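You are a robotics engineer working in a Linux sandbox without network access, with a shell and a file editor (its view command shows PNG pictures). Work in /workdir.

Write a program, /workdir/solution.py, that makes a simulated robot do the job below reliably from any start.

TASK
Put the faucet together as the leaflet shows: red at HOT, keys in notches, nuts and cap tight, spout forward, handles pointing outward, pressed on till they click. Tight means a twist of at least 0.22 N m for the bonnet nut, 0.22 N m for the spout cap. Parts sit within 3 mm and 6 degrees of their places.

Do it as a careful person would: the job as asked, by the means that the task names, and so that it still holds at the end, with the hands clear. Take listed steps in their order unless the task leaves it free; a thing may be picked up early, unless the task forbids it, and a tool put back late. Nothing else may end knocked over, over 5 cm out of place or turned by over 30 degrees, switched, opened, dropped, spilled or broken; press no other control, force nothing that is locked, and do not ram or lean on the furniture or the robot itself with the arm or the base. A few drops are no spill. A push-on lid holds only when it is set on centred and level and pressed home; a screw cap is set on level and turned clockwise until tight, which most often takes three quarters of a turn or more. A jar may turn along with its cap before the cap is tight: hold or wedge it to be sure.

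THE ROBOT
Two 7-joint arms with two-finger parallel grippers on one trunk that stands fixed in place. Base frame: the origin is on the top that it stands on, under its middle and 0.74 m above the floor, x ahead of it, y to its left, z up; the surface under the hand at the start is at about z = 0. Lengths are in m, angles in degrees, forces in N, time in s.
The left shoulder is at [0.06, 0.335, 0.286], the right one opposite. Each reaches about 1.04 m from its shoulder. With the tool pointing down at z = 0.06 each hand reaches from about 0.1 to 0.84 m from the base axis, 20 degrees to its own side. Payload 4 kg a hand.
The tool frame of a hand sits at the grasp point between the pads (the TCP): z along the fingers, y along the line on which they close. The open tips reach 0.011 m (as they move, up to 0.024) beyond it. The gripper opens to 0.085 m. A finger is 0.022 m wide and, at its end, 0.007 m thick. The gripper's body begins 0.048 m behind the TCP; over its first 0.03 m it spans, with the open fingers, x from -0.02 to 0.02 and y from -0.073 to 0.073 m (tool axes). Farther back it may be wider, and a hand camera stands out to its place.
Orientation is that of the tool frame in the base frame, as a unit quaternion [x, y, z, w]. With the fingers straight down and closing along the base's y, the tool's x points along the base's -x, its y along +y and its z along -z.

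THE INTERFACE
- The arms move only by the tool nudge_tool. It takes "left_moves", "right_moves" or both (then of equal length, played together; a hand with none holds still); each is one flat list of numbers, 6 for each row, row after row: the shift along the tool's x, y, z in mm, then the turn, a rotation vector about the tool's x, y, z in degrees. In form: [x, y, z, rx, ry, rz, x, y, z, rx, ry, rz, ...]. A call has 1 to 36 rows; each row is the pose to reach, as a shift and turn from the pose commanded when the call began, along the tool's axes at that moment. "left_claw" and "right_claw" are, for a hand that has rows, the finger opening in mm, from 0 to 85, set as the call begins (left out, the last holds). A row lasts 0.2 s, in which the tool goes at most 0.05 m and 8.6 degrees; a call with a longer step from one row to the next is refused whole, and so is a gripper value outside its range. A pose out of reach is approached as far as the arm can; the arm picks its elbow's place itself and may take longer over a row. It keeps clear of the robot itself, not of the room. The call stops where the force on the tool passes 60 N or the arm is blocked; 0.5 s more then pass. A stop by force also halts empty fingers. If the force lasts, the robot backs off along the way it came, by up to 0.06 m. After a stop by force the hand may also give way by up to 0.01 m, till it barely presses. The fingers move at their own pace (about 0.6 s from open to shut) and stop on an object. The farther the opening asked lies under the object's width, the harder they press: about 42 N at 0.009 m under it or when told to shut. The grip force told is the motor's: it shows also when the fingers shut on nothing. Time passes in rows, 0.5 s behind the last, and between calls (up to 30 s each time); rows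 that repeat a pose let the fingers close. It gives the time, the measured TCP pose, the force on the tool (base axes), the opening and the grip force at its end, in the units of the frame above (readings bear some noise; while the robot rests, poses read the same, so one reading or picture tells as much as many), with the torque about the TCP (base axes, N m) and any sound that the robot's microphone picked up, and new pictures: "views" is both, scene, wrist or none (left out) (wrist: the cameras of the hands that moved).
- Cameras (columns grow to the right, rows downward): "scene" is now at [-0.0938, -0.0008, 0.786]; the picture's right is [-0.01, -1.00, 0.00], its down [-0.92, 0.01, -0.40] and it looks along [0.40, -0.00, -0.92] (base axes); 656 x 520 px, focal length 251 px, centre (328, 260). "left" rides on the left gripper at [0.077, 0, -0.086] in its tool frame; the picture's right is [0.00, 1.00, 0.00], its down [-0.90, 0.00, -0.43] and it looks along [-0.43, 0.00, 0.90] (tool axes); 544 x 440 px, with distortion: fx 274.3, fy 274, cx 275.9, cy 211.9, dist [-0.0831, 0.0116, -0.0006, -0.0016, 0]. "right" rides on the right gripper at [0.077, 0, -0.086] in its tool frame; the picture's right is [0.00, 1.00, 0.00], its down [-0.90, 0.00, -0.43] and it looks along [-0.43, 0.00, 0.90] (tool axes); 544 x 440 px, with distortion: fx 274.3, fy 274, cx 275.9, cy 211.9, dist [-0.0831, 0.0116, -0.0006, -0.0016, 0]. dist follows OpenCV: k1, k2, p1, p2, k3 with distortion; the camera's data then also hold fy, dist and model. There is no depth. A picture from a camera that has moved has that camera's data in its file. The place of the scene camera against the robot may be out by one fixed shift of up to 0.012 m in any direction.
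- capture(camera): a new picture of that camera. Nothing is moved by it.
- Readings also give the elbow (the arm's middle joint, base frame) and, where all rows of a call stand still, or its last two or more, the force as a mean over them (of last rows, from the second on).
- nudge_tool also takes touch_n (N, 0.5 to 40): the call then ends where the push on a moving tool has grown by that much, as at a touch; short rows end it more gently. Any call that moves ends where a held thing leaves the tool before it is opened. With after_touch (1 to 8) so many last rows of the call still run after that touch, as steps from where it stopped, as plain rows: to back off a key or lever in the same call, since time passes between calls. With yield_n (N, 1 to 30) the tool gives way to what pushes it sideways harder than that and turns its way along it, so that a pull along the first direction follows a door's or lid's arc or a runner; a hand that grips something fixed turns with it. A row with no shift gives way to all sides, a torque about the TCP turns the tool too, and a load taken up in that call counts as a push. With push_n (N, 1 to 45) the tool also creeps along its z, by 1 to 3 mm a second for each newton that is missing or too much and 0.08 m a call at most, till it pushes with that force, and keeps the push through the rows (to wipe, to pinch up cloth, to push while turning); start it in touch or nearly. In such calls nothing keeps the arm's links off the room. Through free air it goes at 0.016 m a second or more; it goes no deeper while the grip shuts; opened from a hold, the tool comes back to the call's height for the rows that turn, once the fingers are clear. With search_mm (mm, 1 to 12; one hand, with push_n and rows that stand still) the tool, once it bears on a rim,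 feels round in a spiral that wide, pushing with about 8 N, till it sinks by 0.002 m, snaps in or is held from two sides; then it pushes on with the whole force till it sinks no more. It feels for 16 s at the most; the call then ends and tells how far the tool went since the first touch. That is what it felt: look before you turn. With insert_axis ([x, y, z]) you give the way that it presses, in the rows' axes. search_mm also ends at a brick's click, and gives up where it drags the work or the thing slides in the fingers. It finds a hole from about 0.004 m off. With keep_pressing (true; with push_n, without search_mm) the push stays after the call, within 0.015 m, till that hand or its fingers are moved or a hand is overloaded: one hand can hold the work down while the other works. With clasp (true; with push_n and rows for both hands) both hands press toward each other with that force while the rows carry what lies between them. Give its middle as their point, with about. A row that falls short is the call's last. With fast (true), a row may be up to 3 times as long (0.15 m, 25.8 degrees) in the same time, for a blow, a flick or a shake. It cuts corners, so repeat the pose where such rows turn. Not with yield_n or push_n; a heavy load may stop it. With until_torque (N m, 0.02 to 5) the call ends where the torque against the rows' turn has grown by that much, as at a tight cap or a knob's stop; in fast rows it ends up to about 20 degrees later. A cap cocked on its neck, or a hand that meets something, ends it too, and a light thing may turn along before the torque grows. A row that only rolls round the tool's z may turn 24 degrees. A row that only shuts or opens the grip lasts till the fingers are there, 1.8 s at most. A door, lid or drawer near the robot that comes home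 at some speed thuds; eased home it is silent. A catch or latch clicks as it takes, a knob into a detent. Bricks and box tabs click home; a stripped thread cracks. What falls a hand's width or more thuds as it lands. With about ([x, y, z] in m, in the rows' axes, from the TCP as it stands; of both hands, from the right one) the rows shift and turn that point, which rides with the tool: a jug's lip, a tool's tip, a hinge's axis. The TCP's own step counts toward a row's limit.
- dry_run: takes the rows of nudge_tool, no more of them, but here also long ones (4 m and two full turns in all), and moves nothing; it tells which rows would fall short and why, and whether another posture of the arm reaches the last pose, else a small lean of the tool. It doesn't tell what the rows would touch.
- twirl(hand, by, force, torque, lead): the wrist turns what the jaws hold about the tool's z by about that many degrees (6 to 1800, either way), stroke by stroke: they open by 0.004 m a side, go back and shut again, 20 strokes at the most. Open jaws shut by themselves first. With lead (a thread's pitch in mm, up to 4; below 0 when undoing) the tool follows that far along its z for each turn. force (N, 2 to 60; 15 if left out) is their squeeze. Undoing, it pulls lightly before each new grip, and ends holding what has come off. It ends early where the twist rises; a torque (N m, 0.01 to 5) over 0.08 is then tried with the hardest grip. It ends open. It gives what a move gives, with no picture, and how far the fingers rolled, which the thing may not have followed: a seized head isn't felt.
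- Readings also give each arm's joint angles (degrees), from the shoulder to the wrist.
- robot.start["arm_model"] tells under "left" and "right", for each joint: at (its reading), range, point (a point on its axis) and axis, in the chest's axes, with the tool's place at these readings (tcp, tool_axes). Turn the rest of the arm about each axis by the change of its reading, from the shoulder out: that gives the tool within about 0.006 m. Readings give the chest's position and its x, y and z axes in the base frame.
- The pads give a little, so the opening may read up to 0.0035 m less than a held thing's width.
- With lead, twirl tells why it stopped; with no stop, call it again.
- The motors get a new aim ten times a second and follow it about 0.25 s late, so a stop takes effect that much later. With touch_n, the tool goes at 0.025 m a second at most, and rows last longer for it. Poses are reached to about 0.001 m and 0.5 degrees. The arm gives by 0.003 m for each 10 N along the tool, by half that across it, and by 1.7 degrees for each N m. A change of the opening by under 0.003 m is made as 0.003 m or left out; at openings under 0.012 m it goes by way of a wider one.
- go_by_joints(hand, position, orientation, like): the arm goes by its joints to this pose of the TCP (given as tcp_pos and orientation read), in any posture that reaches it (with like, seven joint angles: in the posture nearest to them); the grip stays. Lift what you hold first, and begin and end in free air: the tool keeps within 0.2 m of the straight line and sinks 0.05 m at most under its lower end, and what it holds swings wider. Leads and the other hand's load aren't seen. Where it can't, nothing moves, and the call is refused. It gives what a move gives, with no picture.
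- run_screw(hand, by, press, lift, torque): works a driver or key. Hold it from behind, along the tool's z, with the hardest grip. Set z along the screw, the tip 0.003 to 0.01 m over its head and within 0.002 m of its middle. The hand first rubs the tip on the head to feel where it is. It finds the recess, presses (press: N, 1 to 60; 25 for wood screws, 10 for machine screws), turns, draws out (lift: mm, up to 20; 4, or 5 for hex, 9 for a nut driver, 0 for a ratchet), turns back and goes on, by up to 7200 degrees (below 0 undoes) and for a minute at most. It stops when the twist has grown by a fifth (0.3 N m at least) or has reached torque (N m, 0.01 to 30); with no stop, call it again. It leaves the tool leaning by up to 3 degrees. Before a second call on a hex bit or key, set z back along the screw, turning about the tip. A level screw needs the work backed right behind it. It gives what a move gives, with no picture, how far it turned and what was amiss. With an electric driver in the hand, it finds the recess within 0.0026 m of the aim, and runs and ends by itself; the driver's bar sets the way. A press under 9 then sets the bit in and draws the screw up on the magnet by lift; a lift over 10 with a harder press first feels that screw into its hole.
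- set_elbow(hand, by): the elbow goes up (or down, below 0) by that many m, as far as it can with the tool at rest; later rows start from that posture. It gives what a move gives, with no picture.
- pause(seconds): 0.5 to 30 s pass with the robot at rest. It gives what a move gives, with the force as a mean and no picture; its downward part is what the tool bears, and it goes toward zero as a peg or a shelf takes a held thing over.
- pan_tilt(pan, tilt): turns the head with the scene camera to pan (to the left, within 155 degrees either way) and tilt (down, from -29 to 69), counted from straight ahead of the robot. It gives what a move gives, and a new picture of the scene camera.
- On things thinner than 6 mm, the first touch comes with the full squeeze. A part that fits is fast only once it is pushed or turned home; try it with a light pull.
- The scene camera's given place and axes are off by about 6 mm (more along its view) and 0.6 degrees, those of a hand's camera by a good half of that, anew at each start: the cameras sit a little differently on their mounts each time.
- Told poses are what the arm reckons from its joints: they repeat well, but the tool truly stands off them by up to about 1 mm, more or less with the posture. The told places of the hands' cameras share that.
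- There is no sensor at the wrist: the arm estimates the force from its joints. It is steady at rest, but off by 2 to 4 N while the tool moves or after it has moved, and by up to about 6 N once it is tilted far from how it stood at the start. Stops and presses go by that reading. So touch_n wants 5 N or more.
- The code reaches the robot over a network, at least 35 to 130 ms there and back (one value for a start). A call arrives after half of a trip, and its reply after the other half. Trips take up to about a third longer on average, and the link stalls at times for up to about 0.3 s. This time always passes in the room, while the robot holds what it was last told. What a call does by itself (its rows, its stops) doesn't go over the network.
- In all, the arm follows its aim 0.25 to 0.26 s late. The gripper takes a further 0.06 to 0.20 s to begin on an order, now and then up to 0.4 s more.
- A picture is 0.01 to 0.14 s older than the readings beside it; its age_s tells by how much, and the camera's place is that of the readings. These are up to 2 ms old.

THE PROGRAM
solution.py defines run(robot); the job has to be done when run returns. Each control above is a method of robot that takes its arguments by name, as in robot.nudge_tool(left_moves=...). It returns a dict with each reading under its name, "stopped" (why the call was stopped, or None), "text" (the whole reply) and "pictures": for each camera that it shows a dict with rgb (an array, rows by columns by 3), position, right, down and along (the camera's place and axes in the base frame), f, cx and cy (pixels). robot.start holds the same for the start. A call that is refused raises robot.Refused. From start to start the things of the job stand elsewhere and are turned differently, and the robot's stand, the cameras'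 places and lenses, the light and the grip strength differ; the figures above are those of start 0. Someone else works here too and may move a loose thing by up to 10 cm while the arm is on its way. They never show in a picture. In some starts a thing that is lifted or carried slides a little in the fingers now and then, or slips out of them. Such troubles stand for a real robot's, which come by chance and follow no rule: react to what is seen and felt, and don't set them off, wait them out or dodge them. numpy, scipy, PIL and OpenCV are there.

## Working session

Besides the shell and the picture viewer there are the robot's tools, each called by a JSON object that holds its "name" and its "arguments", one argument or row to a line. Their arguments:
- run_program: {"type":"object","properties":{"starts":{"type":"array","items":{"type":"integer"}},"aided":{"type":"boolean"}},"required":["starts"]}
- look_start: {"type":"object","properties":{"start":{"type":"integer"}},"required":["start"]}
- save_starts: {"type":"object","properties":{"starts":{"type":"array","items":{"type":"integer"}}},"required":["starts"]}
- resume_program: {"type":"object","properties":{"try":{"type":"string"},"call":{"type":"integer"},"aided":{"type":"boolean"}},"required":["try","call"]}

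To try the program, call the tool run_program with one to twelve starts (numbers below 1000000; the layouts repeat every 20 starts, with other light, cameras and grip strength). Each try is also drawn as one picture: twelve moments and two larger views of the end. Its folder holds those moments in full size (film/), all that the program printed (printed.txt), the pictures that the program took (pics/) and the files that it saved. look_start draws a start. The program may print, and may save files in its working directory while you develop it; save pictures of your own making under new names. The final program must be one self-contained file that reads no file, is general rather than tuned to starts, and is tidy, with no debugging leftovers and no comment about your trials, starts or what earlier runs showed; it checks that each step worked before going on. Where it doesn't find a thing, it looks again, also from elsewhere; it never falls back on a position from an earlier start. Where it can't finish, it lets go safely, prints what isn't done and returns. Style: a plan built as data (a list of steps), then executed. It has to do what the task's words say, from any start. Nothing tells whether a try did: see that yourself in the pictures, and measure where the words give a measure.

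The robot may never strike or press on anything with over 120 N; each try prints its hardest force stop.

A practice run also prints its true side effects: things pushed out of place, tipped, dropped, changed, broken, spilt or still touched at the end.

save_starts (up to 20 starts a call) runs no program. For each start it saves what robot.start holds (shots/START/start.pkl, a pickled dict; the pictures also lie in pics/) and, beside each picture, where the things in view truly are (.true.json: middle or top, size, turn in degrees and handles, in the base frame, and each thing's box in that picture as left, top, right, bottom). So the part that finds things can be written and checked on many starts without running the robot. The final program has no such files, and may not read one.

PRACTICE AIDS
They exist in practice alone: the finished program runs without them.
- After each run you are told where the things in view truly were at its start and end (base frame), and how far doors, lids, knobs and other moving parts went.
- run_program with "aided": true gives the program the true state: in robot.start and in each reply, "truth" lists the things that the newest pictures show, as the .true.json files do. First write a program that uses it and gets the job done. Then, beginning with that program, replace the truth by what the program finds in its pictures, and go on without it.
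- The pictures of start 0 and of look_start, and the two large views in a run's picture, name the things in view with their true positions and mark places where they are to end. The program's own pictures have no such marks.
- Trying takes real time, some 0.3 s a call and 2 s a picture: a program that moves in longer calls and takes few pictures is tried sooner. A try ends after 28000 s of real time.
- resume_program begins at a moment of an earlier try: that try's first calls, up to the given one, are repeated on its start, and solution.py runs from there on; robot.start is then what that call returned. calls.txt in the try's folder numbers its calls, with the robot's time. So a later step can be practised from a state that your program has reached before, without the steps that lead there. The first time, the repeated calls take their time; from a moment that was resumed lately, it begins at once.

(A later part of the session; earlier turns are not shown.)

```bash
cd /workdir && cat src/g_rig.py
```

```text
# ---------------------------------------------------------------- moving and looking

TWISTS = (0, 25, -25, 50, -50)
TRAVEL_GAP = 0.018
PARKED = np.array([0, -12, 0, 45, 0, 110, 0])
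TUCKED = np.array([0, -5, 0, 95, 0, 90, 0])


def effort(one, other):
    """Roughly the seconds that a move between two postures takes."""
    return np.abs((one - other) * (1, 1, 1, 1, 1, 1, 0.6)).max() / 40


class Rig:
    """The robot in its room: moves the arms clear of obstacles and takes pictures."""

    def __init__(self, robot, room):
        self.robot, self.room = robot, room
        self.arms = [Arm('left', 1), Arm('right', -1)]
        self.head = Camera()
        self.parked, self.sounds = set(), ''
        self.note(robot.start)

    def note(self, reply):
        self.sounds += reply.get('heard') or ''
        for arm in self.arms:
            arm.read(reply)
            if arm.aim is None or reply['stopped'] or np.any(np.greater(apart(arm.aim, arm.tool), (2.5 * MM, 1.5))):
                arm.aim = arm.tool
        return reply

    def other(self, arm):
        return self.arms[arm is self.arms[0]]

    def view(self, picture, arm=None):
        balls = np.vstack([each.balls(wrist=each is not arm) for each in self.arms])
        return View(picture, arm.camera if arm else self.head, balls)

    def snap(self, arm=None):
        name = arm.name if arm else 'scene'
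        return self.view(self.robot.capture(camera=name)['pictures'][name], arm)

    def turn_head(self, pan):
        reply = self.note(self.robot.pan_tilt(pan=float(pan), tilt=62))
        return self.view(reply['pictures']['scene'])

    def clearance(self, arm, joints, opening=None, ignore=(), both=True, loaded=True, ground=True):
        """The least free space round the arm and its load, for each row of joint angles."""
        local = [hand_balls(arm.opening if opening is None else opening), WRIST_BALLS]
        if loaded and arm.load:
            local, ignore = local + [load_balls(arm.load, arm.grip)], (*ignore, arm.load)
        balls = np.concatenate([placed(arm.skeleton(joints)[2], np.vstack(local)), arm.link_balls(joints)], 1)
        gaps = self.room.gaps(balls, ignore)
        if not ground:
            gaps[balls[..., 2] - balls[..., 3] < gaps + 10 * MM] = 0.05
        if both:
            others = self.other(arm).balls()
            for other in others[others[:, 3] > 0.009]:
                gaps = np.minimum(gaps, length(balls[..., :3] - other[:3]) - balls[..., 3] - min(other[3], 0.058))
        return gaps.min(1)

    def route(self, arm, goal):
        """Postures that lead from the present one to the goal with room to spare, or None."""
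        def detours(joints):
            tool = arm.skeleton(joints[None])[2][0]
            raised = [arm.posture(shift(z=rise) @ tool, joints[2]) for rise in (0.06, 0.15)]
            tucked = TUCKED + np.r_[joints[0] + joints[2], np.zeros(5), np.clip(joints[6], -165, 165)]
            return [[]] + [[via] for via in raised if via is not None] + [[tucked]]

        def free(one, other):
            key = (*one, *other)
            if key not in checked:
                path = np.linspace(one, other, 3 + int(np.abs(other - one).max() / 2.5))
                checked[key] = self.clearance(arm, path).min() >= needed
            return checked[key]

        start = arm.posture(arm.tool, arm.joints[2], checked=False)
        start += np.round((arm.joints - start) / 360) * 360
        ends = self.clearance(arm, np.array([start, goal]))
        needed, checked = min(TRAVEL_GAP, ends[0] - 2 * MM, max(ends[1] - 2 * MM, 3 * MM)), {}
        ways_out = detours(start) + [arm.trail[:-1 - back:-1] for back in range(1, len(arm.trail) + 1)]
        routes = [[start, *first, *second, goal] for first in ways_out for second in detours(goal)]
        for route in sorted(routes, key=lambda r: sum(effort(a, b) + 0.5 for a, b in zip(r, r[1:]))):
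            if all(free(a, b) for a, b in zip(route, route[1:])):
                return route
        return None

    def travel(self, arm, goal):
        """Takes the arm to a posture, after parking the other one."""
        self.park(self.other(arm))
        self.follow_route(arm, goal)

    def follow_route(self, arm, goal):
        route = self.route(arm, goal)
        if route is None:
            raise Setback(f'no free way for the {arm.name} arm')
        self.parked.discard(arm)
        arm.trail = (arm.trail + route[:-1])[-6:]
        for one, other in zip(route, route[1:]):
            self.swing(arm, one, other)

    def swing(self, arm, one, other):
        """Takes the arm from one posture to the other, in halves where the way is long or is refused."""
        span, tool = np.abs(other - one)[:6].max(), arm.skeleton(other[None])[2][0]
        if span < 65:
            try:
                reply = self.robot.go_by_joints(
                    hand=arm.name, position=tool[:3, 3].tolist(), like=(other * arm.signs).tolist(),
                    orientation=Rotation.from_matrix(tool[:3, :3]).as_quat().tolist())
            except self.robot.Refused as refusal:
                if span < 10:
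                    raise Setback(f'the {arm.name} arm cannot go there: {refusal}') from None
            else:
                arm.aim = tool
                if self.note(reply)['stopped']:
                    raise Setback(f'the {arm.name} arm was stopped: {reply["stopped"]}')
                return
        self.swing(arm, one, (one + other) / 2)
        self.swing(arm, (one + other) / 2, other)

    def park(self, arm):
        """Raises the arm out of the other's way and out of the head camera's view."""
        if arm in self.parked:
            return
        goals = np.array([PARKED + (heading, 0, 0, 0, 0, 0, roll) for heading in (0, 20, -20, 40, -40, 60, -60)
                          for roll in (np.clip(arm.joints[6], -165, 165), 0)])
        gaps = np.minimum(self.clearance(arm, goals), TRAVEL_GAP)
        for index in np.argsort(-gaps, kind='stable'):
            if gaps[index] > 0 and self.route(arm, goals[index]):
                self.follow_route(arm, goals[index])
                self.parked.add(arm)
                return
        raise Setback(f'no place to park the {arm.name} arm')

    def nudge(self, arm, poses, opening=None, **options):
        """Takes the tool through the poses, one row each."""
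        changes = invert(arm.aim) @ np.array(poses)
        rows = np.c_[changes[:, :3, 3] / MM, Rotation.from_matrix(changes[:, :3, :3]).as_rotvec(degrees=True)]
        options[f'{arm.name}_moves'] = rows.ravel().tolist()
        if opening is not None:
            options[f'{arm.name}_claw'] = float(opening / MM)
        reply = self.robot.nudge_tool(**options)
        arm.aim = poses[-1]
        return self.note(reply)

    def slide(self, arm, goal, stride=0.03, **options):
        """Takes the tool straight to a pose."""
        distance, angle = apart(goal, arm.aim)
        rows, change = min(36, 1 + int(max(distance / stride, angle / 7))), difference(goal, arm.aim)
        return self.nudge(arm, [displaced(arm.aim, change * (k + 1) / rows) for k in range(rows)], **options)

    def set_fingers(self, arm, opening):
        self.nudge(arm, [arm.aim], opening)

    def viewpoints(self, arm, target, distance):
        """Postures with free space round them in which the hand's camera sees the target, and their sight lines."""
        found = []
        for yaw, pitch in itertools.product(range(0, 360, 20), (0, 20, -15)):
            tool = turn(Z, yaw) @ DOWN @ turn(Y, pitch)
            sight = (tool @ CAMERA_MOUNT)[:3, :3] @ unit(np.array([0, -0.15, 1]))
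            tool[:3, 3] = target - distance * sight - (tool @ CAMERA_MOUNT)[:3, 3]
            joints = arm.posture(tool)
            if joints is not None:
                found.append((joints, sight))
        if not found:
            return []
        gaps = self.clearance(arm, np.array([joints for joints, _ in found]), WIDE_OPEN, both=False)
        lines = np.array([target - np.linspace(0.4, 0.7, 8)[:, None] * distance * sight for _, sight in found])
        in_sight = self.room.gaps(np.concatenate([lines, np.zeros((len(found), 8, 1))], -1)).min(1) > 0.005
        return [each for each, free in zip(found, (gaps > TRAVEL_GAP) & in_sight) if free]

    def look_round(self, arm, target, distances, variety=35, facing=Z):
        """Views of the target, one from each distance, the first against facing, all about variety degrees apart."""
        def merit(option):
            if not views:
                return np.degrees(np.arccos(np.clip(option[1] @ facing, -1, 1))) / 6 - effort(arm.joints, option[0])
            angles = [np.degrees(np.arccos(np.clip(option[1] @ unit(target - view.eye), -1, 1))) for view in views]
            return min(angles + [variety]) / 6 - effort(arm.joints, option[0])

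        views = []
        self.park(self.other(arm))
        for distance in distances:
            options = self.viewpoints(arm, target, distance) or self.viewpoints(arm, target, distance + 0.06)
            for joints, _ in sorted(options, key=merit, reverse=True)[:4]:
                try:
                    self.travel(arm, joints)
                except Setback:
                    continue
                if arm.opening < WIDE_OPEN - 5 * MM:
                    self.set_fingers(arm, WIDE_OPEN)
                views.append(self.snap(arm))
                break
        return views
```

```bash
cd /workdir && cat src/h_bench.py
```

```text
# ---------------------------------------------------------------- finding things

WORK_AREA = ((-0.1, -0.6), (0.8, 0.75))
SURE = 0.48  # the confidence that counts as found; a little less after each search in vain
SEEN = 0.35  # the confidence that confirms a thing where it is expected
CLOSE_ENOUGH = 1.7 * MM  # the pixel size at which a part can be told from the others


class Bench:
    """The things on the table, and the looking that keeps their poses up to date."""

    def __init__(self, robot, parts):
        self.parts, self.body, self.board, self.leaflet, self.easel = parts, body(), board(), leaflet(), easel()
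        self.room = Room([robot_stand(), self.body, self.board, self.leaflet, *parts, self.easel])
        self.room.things[0].pose = np.eye(4)
        self.rig = Rig(robot, self.room)
        self.views = [self.rig.view(robot.start['pictures']['scene'])]
        self.table, self.body_poses, self.mistakes, self.dismissed = None, {}, [], []
        self.sure = dict.fromkeys(parts, SURE)

    def placed(self, *but):
        return [thing for thing in self.room.things if thing.pose is not None and thing not in but]

    def screens(self, thing):
        """The things that may hide it."""
        return self.placed(thing, self.board)

    def missing(self):
        return [part for part in self.parts if part.pose is None and all(arm.load is not part for arm in self.rig.arms)]

    def ground(self, points):
        """The height of what a loose part would lie on at each of the points."""
        heights = np.zeros(len(points))
        for thing, index in ((self.board, 0), (self.body, 0), (self.body, 1)):
            if thing.pose is not None:
                block = thing.shapes[index]
                heights[block.covers(carry_back(thing.pose, points))] = (block.centre + block.half)[2]
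        return heights

    def on_table(self, points, margin=0.0):
        return self.table.shapes[0].covers(carry_back(self.table.pose, points), margin)

    def survey(self):
        """Finds the faucet, the room round it and the parts."""
        for pan in (0, 35, -35, 70, -70):
            if self.find_large(self.body, 0.5):
                break
            self.views = [self.rig.turn_head(pan)]
        else:
            raise Setback('the faucet body is nowhere in sight')
        self.find_furniture(self.views[0])
        for arm in sorted(self.rig.arms, key=lambda arm: -arm.tool[2, 3]):
            self.rig.park(arm)
        self.look_from_head()
        for arm in self.rig.arms[::-1]:
            self.find_furniture(self.views[0])
            self.measure_body(arm)
        self.find_furniture(self.views[0])
        centre = (self.body if self.board.pose is None else self.board).centre
        self.views += self.look(centre, (0.36, 0.36), 40)
        for thing in (self.board, self.leaflet):
            if thing.pose is not None:
                pose = polish(thing, thing.pose, self.views[1:], slack((8, 8, 0), (0, 0, 1)), [self.body])
                thing.pose = fit(thing, pose, self.views, slack((6, 6, 0), (0, 0, 2)), [self.body], (6, 4, 2))
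        if self.leaflet.pose is not None:
            self.easel.pose = self.leaflet.pose @ invert(self.leaflet.rests[0])
        self.find_parts(centre)

    def measure_body(self, arm):
        """Finds the body's exact pose as one arm reckons it; calibrates that arm's camera and the head's on it."""
        views = self.rig.look_round(arm, carry(self.body.pose, 0.07 * Z), (0.28, 0.24, 0.28, 0.24), 60)
        if len(views) < 3:
            raise Setback(f'the {arm.name} hand cannot look at the faucet body')
        former, fingers = self.body.pose, open_fingers()
        aim_by_fingers(fingers, views)
        self.body.pose = polish(self.body, former, views, slack((10, 10, 0), (0, 0, 1)), blurs=(2, 2, 1))
        calibrate(self.body, views, slack((12, 12, 1), (0.1, 0.1, 1.5)), fingers)
        self.carry_fitted(former)
        if confidence(self.body, self.body.pose, views, [part for part in self.parts if part.fitted]) < 0.45:
            raise Setback('the faucet body is not where it seemed to be')
        self.body_poses[arm] = self.body.pose
        self.views += views
        calibrate(self.body, self.views[:1], slack((0.5, 0.5, 0.5)))

    def carry_fitted(self, former):
        """Lets the fitted parts follow the body from its former pose."""
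        for part in self.parts:
            if part.fitted:
                part.pose = self.body.pose @ invert(former) @ part.pose

    def has_moved(self, thing):
        """Whether the body or the board shows clearly better at another pose, which it then takes."""
        former = thing.pose
        if former is not None:
            least = max(SEEN, agreement(thing, former, self.views)[0][0] + 0.2)
            self.find_large(thing, least, yaws=yaw_of(former) + np.array([-45, 45]))
        return thing.pose is not former

    def look_from_head(self):
        middle = carry(self.body.pose, np.array([-0.1, 0.22, 0]))
        self.views = [self.rig.turn_head(np.degrees(np.arctan2(middle[1], middle[0] + 0.09)))]

    def find_large(self, thing, least, views=None, yaws=(0, 360)):
        """Looks for the body, the board or the leaflet; it keeps its pose if there is no better one."""
        views = views or self.views
        masks = [view.beside(self.placed(thing, *self.parts)) for view in views]
        chart = Map([thing], views, masks, ((-0.2, -0.9), (1, 0.9)), 10 * MM, lambda points: 0)
        poses = [] if thing.pose is None else [thing.pose]
        for pose in itertools.islice(chart.likely_poses(thing, thing.rests[0], yaws), 5):
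            for spread in (slack((15, 15, 0), (0, 0, 4)), slack((25, 25, 0))):
                pose = fit(thing, polish(thing, pose, views, spread), views, slack((10, 10, 0), (0, 0, 3)))
                poses.append(pose)
        scores = [agreement(thing, pose, views)[0][0] for pose in poses]
        if max(scores, default=0) > least:
            thing.pose = poses[np.argmax(scores)]
        return thing.pose is not None

    def find_furniture(self, view):
        """The leaflet and the board, which face the user as the faucet does, and the table with its walls."""
        for thing in (self.leaflet, self.board):
            self.find_large(thing, 0.3, [view], yaw_of(self.body.pose) + np.array([-35, 35]))
        cells = grid(*[np.arange(-200, 200) * 6 * MM] * 2, [0])
        points = carry(self.body.pose, cells)
        shown = view.shows(points)
        likeness = view.likeness('table', view.project(points).reshape(400, 400, 2)) * shown.reshape(400, 400)
        table = cv2.erode(likeness, np.ones((7, 7))).ravel() > 0.6
        if not table.any():
            raise Setback('the table is not in sight')
        low, high = np.percentile(cells[table], (0.1, 99.9), axis=0) + [[-0.025], [0.025]]
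        self.table = Thing('table', [Block('table', *np.c_[low, high][:2] / MM, (-1, 0))])
        self.table.pose = self.body.pose
        walls = [(self.body.pose[:3, :3] @ normal, edge) for normal, edge in ((X, high[0]), (Y, high[1]), (-Y, -low[1]))
                 if np.sum(shown & (cells @ normal > edge + 0.03)) > 1500]
        self.room.walls = [np.r_[normal, edge + normal @ self.body.pose[:3, 3]] for normal, edge in walls]

    def look(self, target, distances, variety=35, facing=Z):
        """Views of the target, by the hand that is best placed for it."""
        def awkwardness(arm):
            return abs(length((target - arm.shoulder)[:2]) - 0.45) + 0.12 * (arm in self.rig.parked)

        for arm in sorted(self.rig.arms, key=awkwardness):
            views = self.rig.look_round(arm, target, distances, variety, facing)
            if views:
                return views
        return []

    def find_parts(self, centre):
        """Looks until all parts are found: at doubtful spots, then wherever no close view has been, from a centre out."""
        cells = grid(*[np.arange(low, high, 0.04) for low, high in zip(*WORK_AREA)], [0.02])
        cells = cells[self.on_table(cells, 0.01) & (self.room.gaps(np.c_[cells + 0.03 * Z, np.zeros(len(cells))]) > 0)]
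        cells, visited = cells[np.argsort(length(cells - centre))], []
        for _ in range(14):
            doubtful = self.identify()
            if not self.missing():
                break
            targets = [*doubtful, *cells[~self.seen_closely(cells)]]
            targets = [spot for spot in targets if all(length(spot - other) > 0.05 for other in visited)]
            for target in targets[:8]:
                visited.append(target)
                views = self.look(target, (0.29,))
                self.views += views
                if views:
                    break
            else:
                break
        for part in self.missing():
            self.sure[part] = max(SEEN, self.sure[part] - 0.04)
        del self.views[1:], self.dismissed[:]

    def seen_closely(self, points):
        seen = np.zeros(len(points), bool)
        for view in self.views:
            shows = view.shows(points) & (view.pixel_size(points) < CLOSE_ENOUGH)
            for thing in self.placed(self.board):
                shows[shows] = ~thing.hides(carry_back(thing.pose, points[shows] + 0.02 * Z),
                                            carry_back(thing.pose, view.eye))
            seen |= shows
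        return seen

    def is_vacant(self, thing, pose):
        """Whether the thing could be at the pose, on the table and not in another thing."""
        points = carry(pose, np.vstack([thinned(thing.skin[:, :3], 60), thing.middle]))
        gaps = [other.distance(carry_back(other.pose, points)) - other.berth for other in self.placed(thing, self.board)]
        return np.mean(np.min(gaps, 0) < MM) < 0.12 and self.on_table(points).all()

    def identify(self, any_rest=False):
        """Places the missing parts that the views show clearly, the clearest first; returns the doubtful spots."""
        missing, guesses, doubtful, found = self.missing(), {}, [], []
        if not missing:
            return []
        masks = [view.beside(self.placed(self.board)) * (1 - view.beside([self.table])) for view in self.views]
        fine, coarse = (Map(missing, self.views, masks, WORK_AREA, pitch * MM, self.ground) for pitch in (3.5, 6))
        for part in missing:
            if part.name not in guesses:
                guesses[part.name] = self.guess(part, fine if part.reach < 0.08 else coarse, any_rest)
        ranked = sorted(((*guess, part) for part in missing for guess in guesses[part.name]), key=lambda g: -g[0])
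        for score, pose, part in ranked:
            if part.pose is None and score > 0.22 and self.is_vacant(part, pose):
                centre, least = carry(pose, part.middle), found[0] - 0.2 if found else 0 if any_rest else 0.6
                if score > max(least, self.sure[part]) and self.seen_closely(centre[None])[0]:
                    part.pose, found = pose, found + [score]
                else:
                    doubtful.append(centre)
        return self.identify(True) if found or not any_rest else doubtful

    def guess(self, part, chart, any_rest):
        """Poses that the part may have, each with the confidence in it."""
        def is_open(pose):
            tried = [apart(pose, other) for name, other in self.dismissed if name == part.name]
            return all(distance > 0.01 or angle > 20 for distance, angle in tried) and self.is_vacant(part, pose)

        guesses, screens = [], self.screens(part)
        for rest in part.rests if any_rest else part.rests[:1]:
            for rough in itertools.islice(filter(is_open, chart.likely_poses(part, rest)), 3 if any_rest else 5):
                centre = carry(rough, part.middle)
                views = best_views(centre, self.views)
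                spin = 0 if part.round and abs(rough[2, 2]) > 0.99 else 10
                pose = polish(part, rough, views, slack((6, 6, 0), (0, 0, spin)), screens)
                guesses.append((confidence(part, pose, views, screens), pose))
                if guesses[-1][0] < 0.25 and self.seen_closely(centre[None])[0]:
                    self.dismissed.append((part.name, rough))
        for score, pose in sorted(guesses, key=lambda guess: -guess[0])[:2 * any_rest]:
            if 0.25 < score < 0.6:
                guesses.append(self.measure(part, pose, best_views(carry(pose, part.middle), self.views)))
        return [(score * self.credence(part, pose), pose) for score, pose in guesses]

    def credence(self, part, pose):
        """Less than 1 for an unusual pose, and for one at which a close look has not shown the part."""
        doubts = sum(name == part.name and length(carry(pose, part.middle) - spot) < 0.01 for name, spot in self.mistakes)
        return (1 if pose[2, 2] > 0.99 else 0.92) * 0.88 ** doubts

    def at_rest(self, part, pose):
        """The nearest pose in which the part lies on the ground in one of its usual ways."""
        spins = [turn(Z, spin) for spin in (range(0, 360, 5) if part.round else [0])]
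        rest = max((rest @ spin for rest in part.rests for spin in spins), key=lambda rest: rest[2, :3] @ pose[2, :3])
        level = turn(Z, yaw_of(pose @ invert(rest))) @ rest
        level[:2, 3] += carry(pose - level, part.middle)[:2]
        lowest = carry(level, part.skin[:, :3])
        return shift(z=np.median(self.ground(lowest[lowest[:, 2] < MM]))) @ level

    def measure(self, part, pose, views):
        """The part's exact pose near a rough one, at rest unless it clearly leans, and the confidence in it."""
        screens, lean = self.screens(part), 0.3 / part.reach
        level = pose if part.fitted else self.at_rest(part, pose)
        level = polish(part, level, views, slack((4, 4, 0), (0, 0, 5)), screens, (1, 1, 0))
        level = fit(part, level, views, slack((3, 3, 0.7), (0, 0, 4)), screens, (3, 2, 1.5),
                    level if part.fitted else self.at_rest(part, level))
        results = [(confidence(part, level, views, screens), level)]
        for free in (level, pose):
            for scale in (1, 0.5):
                free = polish(part, free, views, scale * slack((3, 3, 3), (lean, lean, 4)), screens, (1, 1, 0))
            free = fit(part, free, views, slack((3, 3, 3), (8, 8, 4)), screens, (3, 2, 1.5, 1.5))
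            askew = length(free[2, :3] - level[2, :3] if not part.round else free[:3, 2] - level[:3, 2]) * part.reach
            if max(askew, abs(carry(free - level, part.middle)[2])) > 2 * MM:
                results.append((confidence(part, free, views, screens) - 0.03, free))
        return max(results, key=lambda result: result[0])

    def search_again(self, near):
        """Takes a new look round, beginning near a point, and finds the loose parts that are not where they were."""
        self.look_from_head()
        near, former = near * (1, 1, 0) + 0.02 * Z, self.body.pose
        self.has_moved(self.board)
        if self.has_moved(self.body):
            self.carry_fitted(former)
            self.body_poses.clear()
        for arm in self.rig.arms:
            if arm not in self.body_poses:
                self.measure_body(arm)
        self.views += self.look(near, (0.33, 0.33), 40)
        for part in self.parts:
            if part.pose is not None and not part.fitted:
                views, screens = best_views(part.centre, self.views, 2), self.screens(part)
                score, amount = agreement(part, polish(part, part.pose, views, slack((2, 2, 0)), screens), views, screens)
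                if amount > 25 and score[0] < 0.25:
                    part.pose = None
        self.find_parts(near)

    def inspect(self, part):
        """Measures the part's pose from close by; tells whether its key, if it has one, was seen."""
        distance, views = max(0.19, 0.13 + 1.4 * part.reach), []
        for variety in (35, 70):
            views += self.look(part.centre, (distance, distance), variety, part.pose[:3, 2])
            score, pose = self.measure(part, part.pose, views)
            keyed = pose if part.key is None else find_key(part, pose, views)
            if score > SURE and keyed is not None:
                break
        others = [other for other in self.parts if other.name != part.name and not other.fitted]
        rival = max((confidence(other, pose, views, self.screens(part)) for other in others), default=0)
        if score < (SEEN if part.fitted else max(self.sure[part] - 0.04, rival)):
            self.mistakes.append((part.name, part.centre))
            part.pose, part.fitted = None, False
            raise Setback(f'the {part.name} is not where it was')
        part.pose = pose if keyed is None else keyed
        return keyed is not None

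    def confirm(self, part, view):
        """Checks that the part is still there, and corrects its pose for the hand that took the view."""
        screens = self.screens(part)
        pose = fit(part, part.pose, [view], slack((1.5, 1.5, 0.3), (0, 0, 1)), screens, (3, 2, 1.5))
        score, amount = agreement(part, pose, [view], screens)
        if amount > 25 and score[0] < SEEN:
            raise Setback(f'the {part.name} has moved')
        part.pose = pose

    def locate_socket(self, socket, arm, view):
        """The body's pose as one arm finds it round a socket, in a view of its load over that socket."""
        load = copy(arm.load)
        load.pose = arm.tool @ arm.grip
        screens, expected = [load] + [part for part in self.parts if part.pose is not None], self.body_poses[arm]
        pose = polish(self.body, expected, [view], slack((2, 2, 0)), screens, (1, 1, 0))
        pose = fit(self.body, pose, [view], slack((0.7, 0.7, 0.3), (0, 0, 0.2)), screens, (3, 2, 1.5), expected,
                   socket.middle)
        score, amount = agreement(self.body, pose, [view], screens)
        if amount > 100 and score[0] < SEEN:
            raise Setback('the faucet body has moved')
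        return pose

    def check_grip(self, arm, view):
        """Measures how the load sits between the fingers, where it may have sagged or slid, most likely downward.
        The hand's shadow dulls colours."""
        part, axes, screens, views = arm.load, arm.tool[:3, :3], self.screens(arm.load), [view]
        view.colour_weight, reaches = 0.1, (3, 2, 1.5)
        taken, pads = arm.tool @ arm.first_grip, carry_back(arm.first_grip, 0.015 * Z)
        poses = [fit(part, taken, views, slack((1, 0.5, 0.4), (0.3, 0.7, 0.3), axes), screens, reaches, pivot=pads)]
        for pose in (taken, arm.tool @ arm.grip, shift(z=-7 * MM) @ taken):
            for scale in (1, 0.5):
                pose = polish(part, pose, views, scale * slack((1.5, 0, 3), (0, 6, 0), axes), screens, pivot=pads)
            poses.append(fit(part, pose, views, slack((1, 0.5, 2), (0.3, 4, 0.3), axes), screens, reaches, pivot=pads))
        slides = np.array([carry(pose - poses[0], pads) for pose in poses])
        scores = [confidence(part, pose, views, screens) for pose in poses] - length(slides * (20, 20, 5))
        pose = poses[np.argmax(scores + 0.04 * (np.arange(len(poses)) == 0))]
        keyed = part.key and find_key(part, pose, views)
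        arm.grip = invert(arm.tool) @ (pose if keyed is None or apart(keyed, pose)[1] > 10 else keyed)
```

```bash
cd /workdir && cat src/i_plan.py src/j_hands.py src/k_job.py
```

```text
# ---------------------------------------------------------------- choosing grasps

APPROACH = 0.05  # from how far back the open fingers come in


@dataclass
class Stance:
    """How an arm stands to hold a part at a pose: its tool pose there, its postures before and after."""
    cost: float
    tool: np.ndarray
    opening: float
    rise: float
    backed_off: np.ndarray
    lifted: np.ndarray


@dataclass
class Move:
    """One carrying of a part, from where it is to the target pose."""
    arm: Arm
    grasp: Grasp
    pick: Stance
    place: Stance
    target: np.ndarray
    final: bool

    @property
    def cost(self):
        return self.grasp.penalty + self.pick.cost + self.place.cost + effort(self.pick.lifted, self.place.lifted) / 8


class Planner:
    """Finds the moves that take one part to its place, by way of the table where one grasp will not do."""

    def __init__(self, bench, part):
        self.bench, self.rig, self.part = bench, bench.rig, part
        self.stances, self.rises, self.least_gap = {}, {}, 0.8 * MM

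    def rise(self, pose):
        """How far the part has to be lifted from a pose to be clear of what is round it."""
        key = np.round(carry(pose, np.array([0 * Z, Z])), 3).tobytes() if self.part.round else pose.tobytes()
        if key not in self.rises:
            rises = np.arange(0.03, 0.125, 0.005)
            balls = placed(np.array([shift(z=rise) @ pose for rise in rises]), load_balls(self.part, UPRIGHT))
            gaps = np.minimum(self.bench.room.gaps(balls, [self.part]).min(1), TRAVEL_GAP + MM)
            self.rises[key] = rises[np.argmax(gaps >= gaps.max() - MM / 2)]
        return self.rises[key]

    def stance(self, arm, grasp, pose):
        tool = pose @ grasp.tool
        key = arm, grasp.width, (np.round(tool, 4) + 0.0).tobytes()
        if key not in self.stances:
            self.stances[key] = self.find_stance(arm, grasp, tool, pose) if tool[2, 2] < -0.35 else None
        return self.stances[key]

    def find_stance(self, arm, grasp, tool, pose):
        def gap(rows, opening, ground=True):
            return self.rig.clearance(arm, joints[rows], opening, [self.part], False, False, ground).min()

        back, up = -APPROACH * tool[:3, 2], self.rise(pose) * Z
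        tools = [frame(way) @ tool for way in (0 * Z, back / 3, back, up / 3, up)]
        for twist in TWISTS:
            joints = list(itertools.takewhile(lambda row: row is not None, (arm.posture(t, twist) for t in tools)))
            if len(joints) < len(tools):
                continue
            joints = np.array(joints)
            if np.ptp(joints, axis=0).max() > 45 or gap([0, 3, 4], grasp.width) < self.least_gap:
                continue
            for spare in (0.024, 0.014, 0.008):
                opening = grasp.width + spare
                if gap([0, 1], opening) > self.least_gap and gap([2], opening) > 5 * MM:
                    to_limits = np.min(np.minimum(joints - JOINT_RANGES[:, 0], JOINT_RANGES[:, 1] - joints))
                    cost = (12 * MM / max(gap([0], opening, ground=False) + MM, MM) + 0.024 / spare + abs(twist) / 40
                            + 3 / (to_limits + 3) + np.degrees(np.arccos(min(-tool[2, 2], 1))) / 40)
                    return Stance(cost, tool, opening, up[2], joints[2], joints[4])
        return None

    def moves(self, source, targets, final=False):
        """The moves from the source pose to one of the targets, the best first."""
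        found = []
        for arm, grasp in itertools.product(self.rig.arms, self.part.grasps):
            pick = (grasp.final or not final) and self.stance(arm, grasp, source)
            for target in targets if pick else ():
                lying = self.part.round and abs(target[2, 2]) < 0.5
                for pose in [target @ turn(Z, half - grasp.spin) for half in (0, 180)] if lying else [target]:
                    place = self.stance(arm, grasp, pose)
                    found += [Move(arm, grasp, pick, place, pose, final)] if place else []
        return sorted(found, key=lambda move: move.cost)

    def free_spots(self, near):
        """Places on the table with room for the part and a hand, the handiest first."""
        spots, radius = grid(*[np.arange(low, high, 0.03) for low, high in zip(*WORK_AREA)], [0]), min(self.part.reach, 0.05)
        spots = spots[self.bench.on_table(spots, radius + 0.06)]
        gaps = self.bench.room.gaps(np.c_[spots + 0.005 * Z, np.full(len(spots), radius + 0.01)], [self.part], False)
        spans = np.array([length((spots - arm.shoulder)[:, :2]) for arm in self.rig.arms])
        costs = length(spots - near) + 2 * np.maximum(np.abs(spans - 0.46).max(0) - 0.14, 0) - 6 * gaps
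        chosen = []
        for i in np.argsort(costs):
            if gaps[i] > 0.012 and len(chosen) < 7 and all(length(spots[i] - other) > 0.08 for other in chosen):
                chosen.append(spots[i])
        return chosen

    def table_poses(self, spot, way):
        """The part set down on a spot in one way, turned in all directions that there is room for and that
        have not been tried."""
        way = frame(-carry(way, self.part.middle) * (1, 1, 0)) @ way
        poses = np.array([frame(spot) @ turn(Z, yaw) @ way for yaw in range(0, 360, 30)])
        balls = placed(poses, load_balls(self.part, UPRIGHT))
        return [pose for pose in poses[self.bench.room.gaps(balls, [self.part], table=False).min(1) > 0.012]
                if all(apart(pose, earlier)[0] > 0.02 or apart(pose, earlier)[1] > 20 for earlier in self.part.stops)]

    def first_move(self, source, goal, spots, stops, ways):
        """The first move toward the goal with so many stops on the spots, each more upright than the last; or None."""
        if not stops:
            spins = range(0, 360, 15) if self.part.round and self.part.key is None else [0]
            return next(iter(self.moves(source, [goal @ turn(Z, spin) for spin in spins], True)), None)
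        for spot, way in itertools.product(spots, ways):
            better = [other for other in ways if tilt_of(other) < tilt_of(way) - 20]
            if (stops > 1) != (tilt_of(way) > 45):
                continue
            tried = set()
            for move in self.moves(source, self.table_poses(spot, way)):
                settled = self.bench.at_rest(self.part, move.target)
                key = np.round(settled[:3, 2 if self.part.round and stops > 1 else 0], 1).tobytes()
                if key not in tried and self.first_move(settled, goal, [spot], stops - 1, better):
                    return move
                tried.add(key)
        return None

    def next_move(self, goal, direct=True):
        """The next move toward the goal: with the fewest stops, and with room to spare if there is one."""
        here = self.part.centre * (1, 1, 0)
        spots = self.free_spots((here + goal[:3, 3] * (1, 1, 0)) / 2) + [here]
        for self.least_gap, most in ((0.8 * MM, 2), (-1.5 * MM, 3)):
            self.stances = {}
            for stops in range(1 - direct, most + 1):
                move = self.first_move(self.part.pose, goal, spots, stops, self.part.set_downs)
                if move:
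                    return move
        raise Setback(f'no way to take the {self.part.name} to its place')

    def hold(self, grasps):
        """The best arm, grasp and stance for working on the part where it is."""
        options = [(arm, grasp, stance) for arm in self.rig.arms for grasp in grasps
                   if (stance := self.stance(arm, grasp, self.part.pose))]
        if not options:
            raise Setback(f'no hand can get at the {self.part.name}')
        return min(options, key=lambda o: o[1].penalty + o[2].cost + effort(o[0].joints, o[2].backed_off) / 4)

    def way_down(self, arm):
        """A pose on the table for the part that the arm holds, and the stance for it."""
        grasp = Grasp(UPRIGHT, 0, arm.opening / MM)
        grasp.tool = invert(arm.first_grip)
        spins = [turn(Z, spin) for spin in (range(0, 360, 30) if self.part.round else [0])]
        ways = [*self.part.set_downs, self.part.grounded(frame(rotation=(arm.tool @ arm.grip)[:3, :3]))]
        for way, spot in itertools.product(ways, self.free_spots(arm.tool[:3, 3] * (1, 1, 0))):
            options = [(pose @ spin, stance) for pose in self.table_poses(spot, way) for spin in spins
                       if (stance := self.stance(arm, grasp, pose @ spin))]
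            if options:
                return min(options, key=lambda option: option[1].cost + effort(arm.joints, option[1].lifted) / 4)
        raise Setback(f'no place to put the {self.part.name} down')


# ---------------------------------------------------------------- handling parts

TOUCH = 6  # newtons
TIGHT = 0.4  # newton metres
SEATED = 4 * MM  # how much too high a seated part may seem to be
SEARCH = [0 * X] + [carry(turn(Z, angle), radius * MM * X)
                    for radius, first in ((1.3, 0), (2.5, 30)) for angle in first + np.array([0, 180, 60, 240, 120, 300])]
KEY_SEARCH = (0, 4, -4, 8, -8, 13, -13)


class Hands:
    """Picks parts up, sets them down and works on them. Whatever goes wrong, the hand ends in free air."""

    def __init__(self, bench):
        self.bench, self.rig = bench, bench.rig

    def reach_for(self, part, arm, grasp, stance, opening=None):
        """Brings the fingers to the part, after a last look at it."""
        self.rig.set_fingers(arm, stance.opening if opening is None else opening)
        self.rig.travel(arm, stance.backed_off)
        self.bench.confirm(part, self.rig.snap(arm))
        tool = part.pose @ grasp.tool
        self.rig.slide(arm, tool @ shift(z=-0.9 * APPROACH))
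        self.rig.slide(arm, tool, 4 * MM, touch_n=TOUCH + 1)
        if apart(arm.tool, tool)[0] > 3 * MM:
            self.back_off(arm)
            grasp.penalty += 2
            raise Setback(f'the {arm.name} hand met something on its way to the {part.name}')

    def back_off(self, arm, opening=None):
        if opening is not None:
            self.rig.set_fingers(arm, opening)
        self.rig.slide(arm, arm.aim @ shift(z=-APPROACH), 10 * MM)

    def close_on(self, part, arm, grasp, stance):
        self.reach_for(part, arm, grasp, stance)
        self.rig.set_fingers(arm, 0)
        if abs(arm.opening - grasp.width) > 3.5 * MM:
            self.back_off(arm, stance.opening)
            grasp.penalty += 2
            raise Setback(f'the fingers missed the {part.name}')

    def pick_up(self, part, move):
        arm = move.arm
        self.close_on(part, arm, move.grasp, move.pick)
        arm.grip = arm.first_grip = invert(arm.tool) @ part.pose
        arm.load, part.pose, part.fitted = part, None, False
        if self.rig.slide(arm, shift(z=move.pick.rise) @ arm.aim, 5 * MM, touch_n=15)['stopped']:
            self.let_go(arm, move.pick)
            raise Setback(f'the {part.name} did not come along')

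    def let_go(self, arm, stance):
        arm.load.pose, arm.load = arm.tool @ arm.grip, None
        self.back_off(arm, stance.opening)

    def check_hold(self, arm):
        """Makes sure that the load is still between the fingers."""
        if arm.opening < 4 * MM:
            part, arm.load = arm.load, None
            self.back_off(arm)
            raise Setback(f'the {part.name} has slipped out of the fingers')

    def look_at_load(self, arm):
        self.check_hold(arm)
        view = self.rig.snap(arm)
        self.bench.check_grip(arm, view)
        return view

    def carry_to(self, arm, pose, stride=0.02, **options):
        """Takes the load straight to a pose."""
        self.rig.slide(arm, pose @ invert(arm.grip), stride, **options)
        self.check_hold(arm)

    def set_down(self, arm, target, stance):
        """Puts the load on the table."""
        part = arm.load
        self.rig.travel(arm, stance.lifted)
        self.look_at_load(arm)
        self.carry_to(arm, shift(z=0.02) @ target)
        self.carry_to(arm, shift(z=-1.5 * MM) @ target, 3 * MM, touch_n=TOUCH)
        self.let_go(arm, stance)
        part.pose = self.bench.at_rest(part, part.pose)
        part.stops.append(target)

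    def lower(self, arm, target, entry):
        """Lowers the load onto the target pose, past a mouth that is entry higher; returns how high it is left."""
        part, levels = arm.load, [(-1.5 * MM, TOUCH)]
        if not part.round and entry > 0.02:
            levels = [(entry - 8 * MM, TOUCH), (entry / 2 - 4 * MM, 2 * TOUCH), (-1.5 * MM, 2 * TOUCH)]
        for level, force in levels:
            self.carry_to(arm, shift(z=level) @ target, 3.5 * MM, touch_n=force)
            if not part.round:
                self.look_at_load(arm)
            height = (arm.tool @ arm.grip - target)[2, 3]
            if height > entry - SEATED:
                break
        return height

    def insert(self, move, socket):
        """Puts the load into or over a socket; where it catches, tries again a little aside or turned."""
        arm, part, place = move.arm, move.arm.load, invert(self.bench.body.pose) @ move.target
        entry, offsets, spins = socket.skin[:, 2].max() - place[2, 3], list(SEARCH), list(KEY_SEARCH)
        self.rig.travel(arm, move.place.lifted)
        while offsets and spins:
            body_pose = self.bench.locate_socket(socket, arm, self.look_at_load(arm))
            target = frame(offsets[0]) @ body_pose @ place @ turn(Z, spins[0])
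            self.carry_to(arm, shift(z=move.place.rise - 8 * MM) @ target)
            height = self.lower(arm, target, entry)
            if height < SEATED:
                self.let_go(arm, move.place)
                return
            (spins if part.key and height < entry / 2 else offsets).pop(0)
            self.rig.slide(arm, shift(z=move.place.rise - height) @ arm.aim, 8 * MM)
        raise Setback(f'the {part.name} does not go on')

    def unload(self, arm):
        """Frees a hand of what it may still hold."""
        self.rig.set_fingers(arm, 0)
        if arm.opening < 4 * MM:
            arm.load = None
        else:
            self.set_down(arm, *Planner(self.bench, arm.load).way_down(arm))

    def screw(self, part):
        """Turns the part clockwise until it is tight."""
        grasps = [grasp for grasp in part.grasps if grasp.final]
        arm, grasp, stance = Planner(self.bench, part).hold(grasps)
        self.reach_for(part, arm, grasp, stance)
        for _ in range(3):
            reply = self.rig.note(self.rig.robot.twirl(hand=arm.name, by=1200, torque=TIGHT, lead=1.5))
            if reply['stopped']:
                break
        self.back_off(arm)
        if 'torque' not in (reply['stopped'] or ''):
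            raise Setback(f'the {part.name} does not get tight')

    def press(self, part):
        """Presses on the part's top with shut fingers until it clicks."""
        grasps = [Grasp(shift(z=part.skin[:, 2].max()), spin, 0, bite=-1.5) for spin in range(0, 360, 30)]
        arm, grasp, stance = Planner(self.bench, part).hold(grasps)
        self.reach_for(part, arm, grasp, stance, opening=0)
        for force in (20, 30, 40):
            if 'snap' not in self.rig.sounds:
                self.rig.nudge(arm, [arm.aim] * 10, push_n=force)
        self.back_off(arm)
        if 'snap' not in self.rig.sounds:
            raise Setback(f'the {part.name} does not click')

    def swivel(self, part, angle):
        """Turns a fitted part about its axis."""
        arm, grasp, stance = Planner(self.bench, part).hold([grasp for grasp in part.grasps if grasp.final])
        self.close_on(part, arm, grasp, stance)
        grip, shares = invert(part.pose) @ arm.aim, np.linspace(0, 1, 3 + int(abs(angle) / 6))[1:]
        self.rig.nudge(arm, [part.pose @ turn(Z, share * angle) @ grip for share in shares], touch_n=20)
        part.pose = arm.tool @ invert(grip)
        self.back_off(arm, stance.opening)


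# ---------------------------------------------------------------- the job

ATTEMPTS = 7


class Job:
    """Carries out steps. Each action first looks at how things are, so it can be repeated after a setback."""

    def __init__(self, robot):
        parts = [spout(), handle('red'), handle('blue'), cartridge('red'), cartridge('blue'), cap(), nut(), nut(),
                 ring(), diverter()]
        self.bench = Bench(robot, parts)
        self.rig, self.hands, self.surveyed, self.done = self.bench.rig, Hands(self.bench), False, {}

    def place(self, step):
        return self.bench.body.pose @ shift(0, step.socket.middle[1], step.height * MM) @ turn(Z, step.yaw or 0)

    def part(self, step):
        """Of the parts with the step's name, the one nearest to its place."""
        named = [part for part in self.bench.parts if part.name == step.part and part.pose is not None]
        named = [part for part in named if self.done.get(part, step.socket) is step.socket]
        if not named:
            raise Setback(f'the {step.part} is not in sight')
        return min(named, key=lambda part: apart(part.pose, self.place(step))[0])

    def misturn(self, part, step):
        return 0 if step.yaw is None else wrapped(yaw_of(self.place(step)) - yaw_of(part.pose))

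    def is_in_place(self, part, step):
        offset = (part.pose - self.place(step))[:3, 3]
        return (length(offset[:2]) < 4 * MM and offset[2] < SEATED and tilt_of(part.pose) < 6
                and abs(self.misturn(part, step)) < step.leeway)

    def fit(self, step):
        """Takes the part to its place."""
        for _ in range(7):
            part = self.part(step)
            key_seen = self.bench.inspect(part)
            part.fitted = self.is_in_place(part, step)
            if part.fitted:
                return
            move = Planner(self.bench, part).next_move(shift(z=step.drop * MM) @ self.place(step), key_seen)
            self.hands.pick_up(part, move)
            if move.final:
                self.hands.insert(move, step.socket)
                part.pose, part.fitted = shift(z=-step.drop * MM) @ move.target, True
            else:
                self.hands.set_down(move.arm, move.target, move.place)
        raise Setback(f'the {step.part} does not stay in its place')

    def screw(self, step):
        self.hands.screw(self.part(step))

    def press(self, step):
        self.hands.press(self.part(step))

    def aim(self, step):
        """Swivels the part until it points the right way."""
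        part = self.part(step)
        for _ in range(3):
            self.bench.inspect(part)
            if abs(self.misturn(part, step)) < step.leeway:
                return
            self.hands.swivel(part, self.misturn(part, step))
        raise Setback(f'the {step.part} does not point the right way')

    def survey(self, _):
        self.bench.survey()
        self.surveyed = True

    def clear(self, _=None):
        """Frees both hands and raises them."""
        for arm in sorted(self.rig.arms, key=lambda arm: (arm.load is None, -arm.tool[2, 3])):
            if arm.load:
                self.hands.unload(arm)
            self.rig.park(arm)

    def recover(self):
        """Starts afresh: with free hands and a new look at where the loose parts are."""
        lowest = min(self.rig.arms, key=lambda arm: arm.tool[2, 3]).tool[:3, 3]
        self.clear()
        if self.surveyed:
            self.bench.search_again(lowest)

    def carry_out(self, step):
        self.rig.sounds = ''
        for attempt in range(ATTEMPTS):
            try:
                if attempt:
                    self.recover()
                for action in step.actions:
                    action(self, step)
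            except Setback as setback:
                print(f'{step.words}: {setback}')
            else:
                if step.part:
                    self.done[self.part(step)] = step.socket
                return True
        return False


@dataclass
class Step:
    """One step of the leaflet. The part's foot is to be at height (mm) on the socket, its x turned by yaw from the
    body's to within leeway; it is let go drop (mm) higher."""
    words: str
    actions: tuple
    part: str = None
    socket: Thing = None
    height: float = 0
    yaw: float = None
    leeway: float = 4
    drop: float = 0


PLAN = [
    Step('find the faucet and its parts', (Job.survey,)),
    Step('red cartridge into HOT, key in the notch', (Job.fit,), 'red cartridge', HOT_SEAT, 72, -90, 12),
    Step('blue cartridge into COLD, key in the notch', (Job.fit,), 'blue cartridge', COLD_SEAT, 72, 90, 12),
    Step('bonnet nut tight at HOT', (Job.fit, Job.screw), 'bonnet nut', HOT_SEAT, 92),
    Step('bonnet nut tight at COLD', (Job.fit, Job.screw), 'bonnet nut', COLD_SEAT, 92),
    Step('diverter into the post', (Job.fit,), 'diverter', POST, 114),
    Step('bearing ring over the post', (Job.fit,), 'bearing ring', POST, 72, drop=16),
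    Step('spout over the post', (Job.fit,), 'spout', POST, 80, yaw=183, leeway=20),
    Step('spout cap tight', (Job.fit, Job.screw), 'spout cap', POST, 134),
    Step('spout forward', (Job.aim,), 'spout', POST, 80, yaw=180, leeway=3),
    Step('red handle clicked on at HOT, outward', (Job.fit, Job.press), 'red handle', HOT_STEM, 114.7, yaw=90),
    Step('blue handle clicked on at COLD, outward', (Job.fit, Job.press), 'blue handle', COLD_STEM, 114.7, yaw=-90),
    Step('hands clear', (Job.clear,)),
]


def run(robot):
    job = Job(robot)
    for index, step in enumerate(PLAN):
        if not job.carry_out(step):
            job.carry_out(PLAN[-1])
            print('Not done:', '; '.join(left.words for left in PLAN[index:-1] or [step]))
            return
    print('The faucet is put together.')
```

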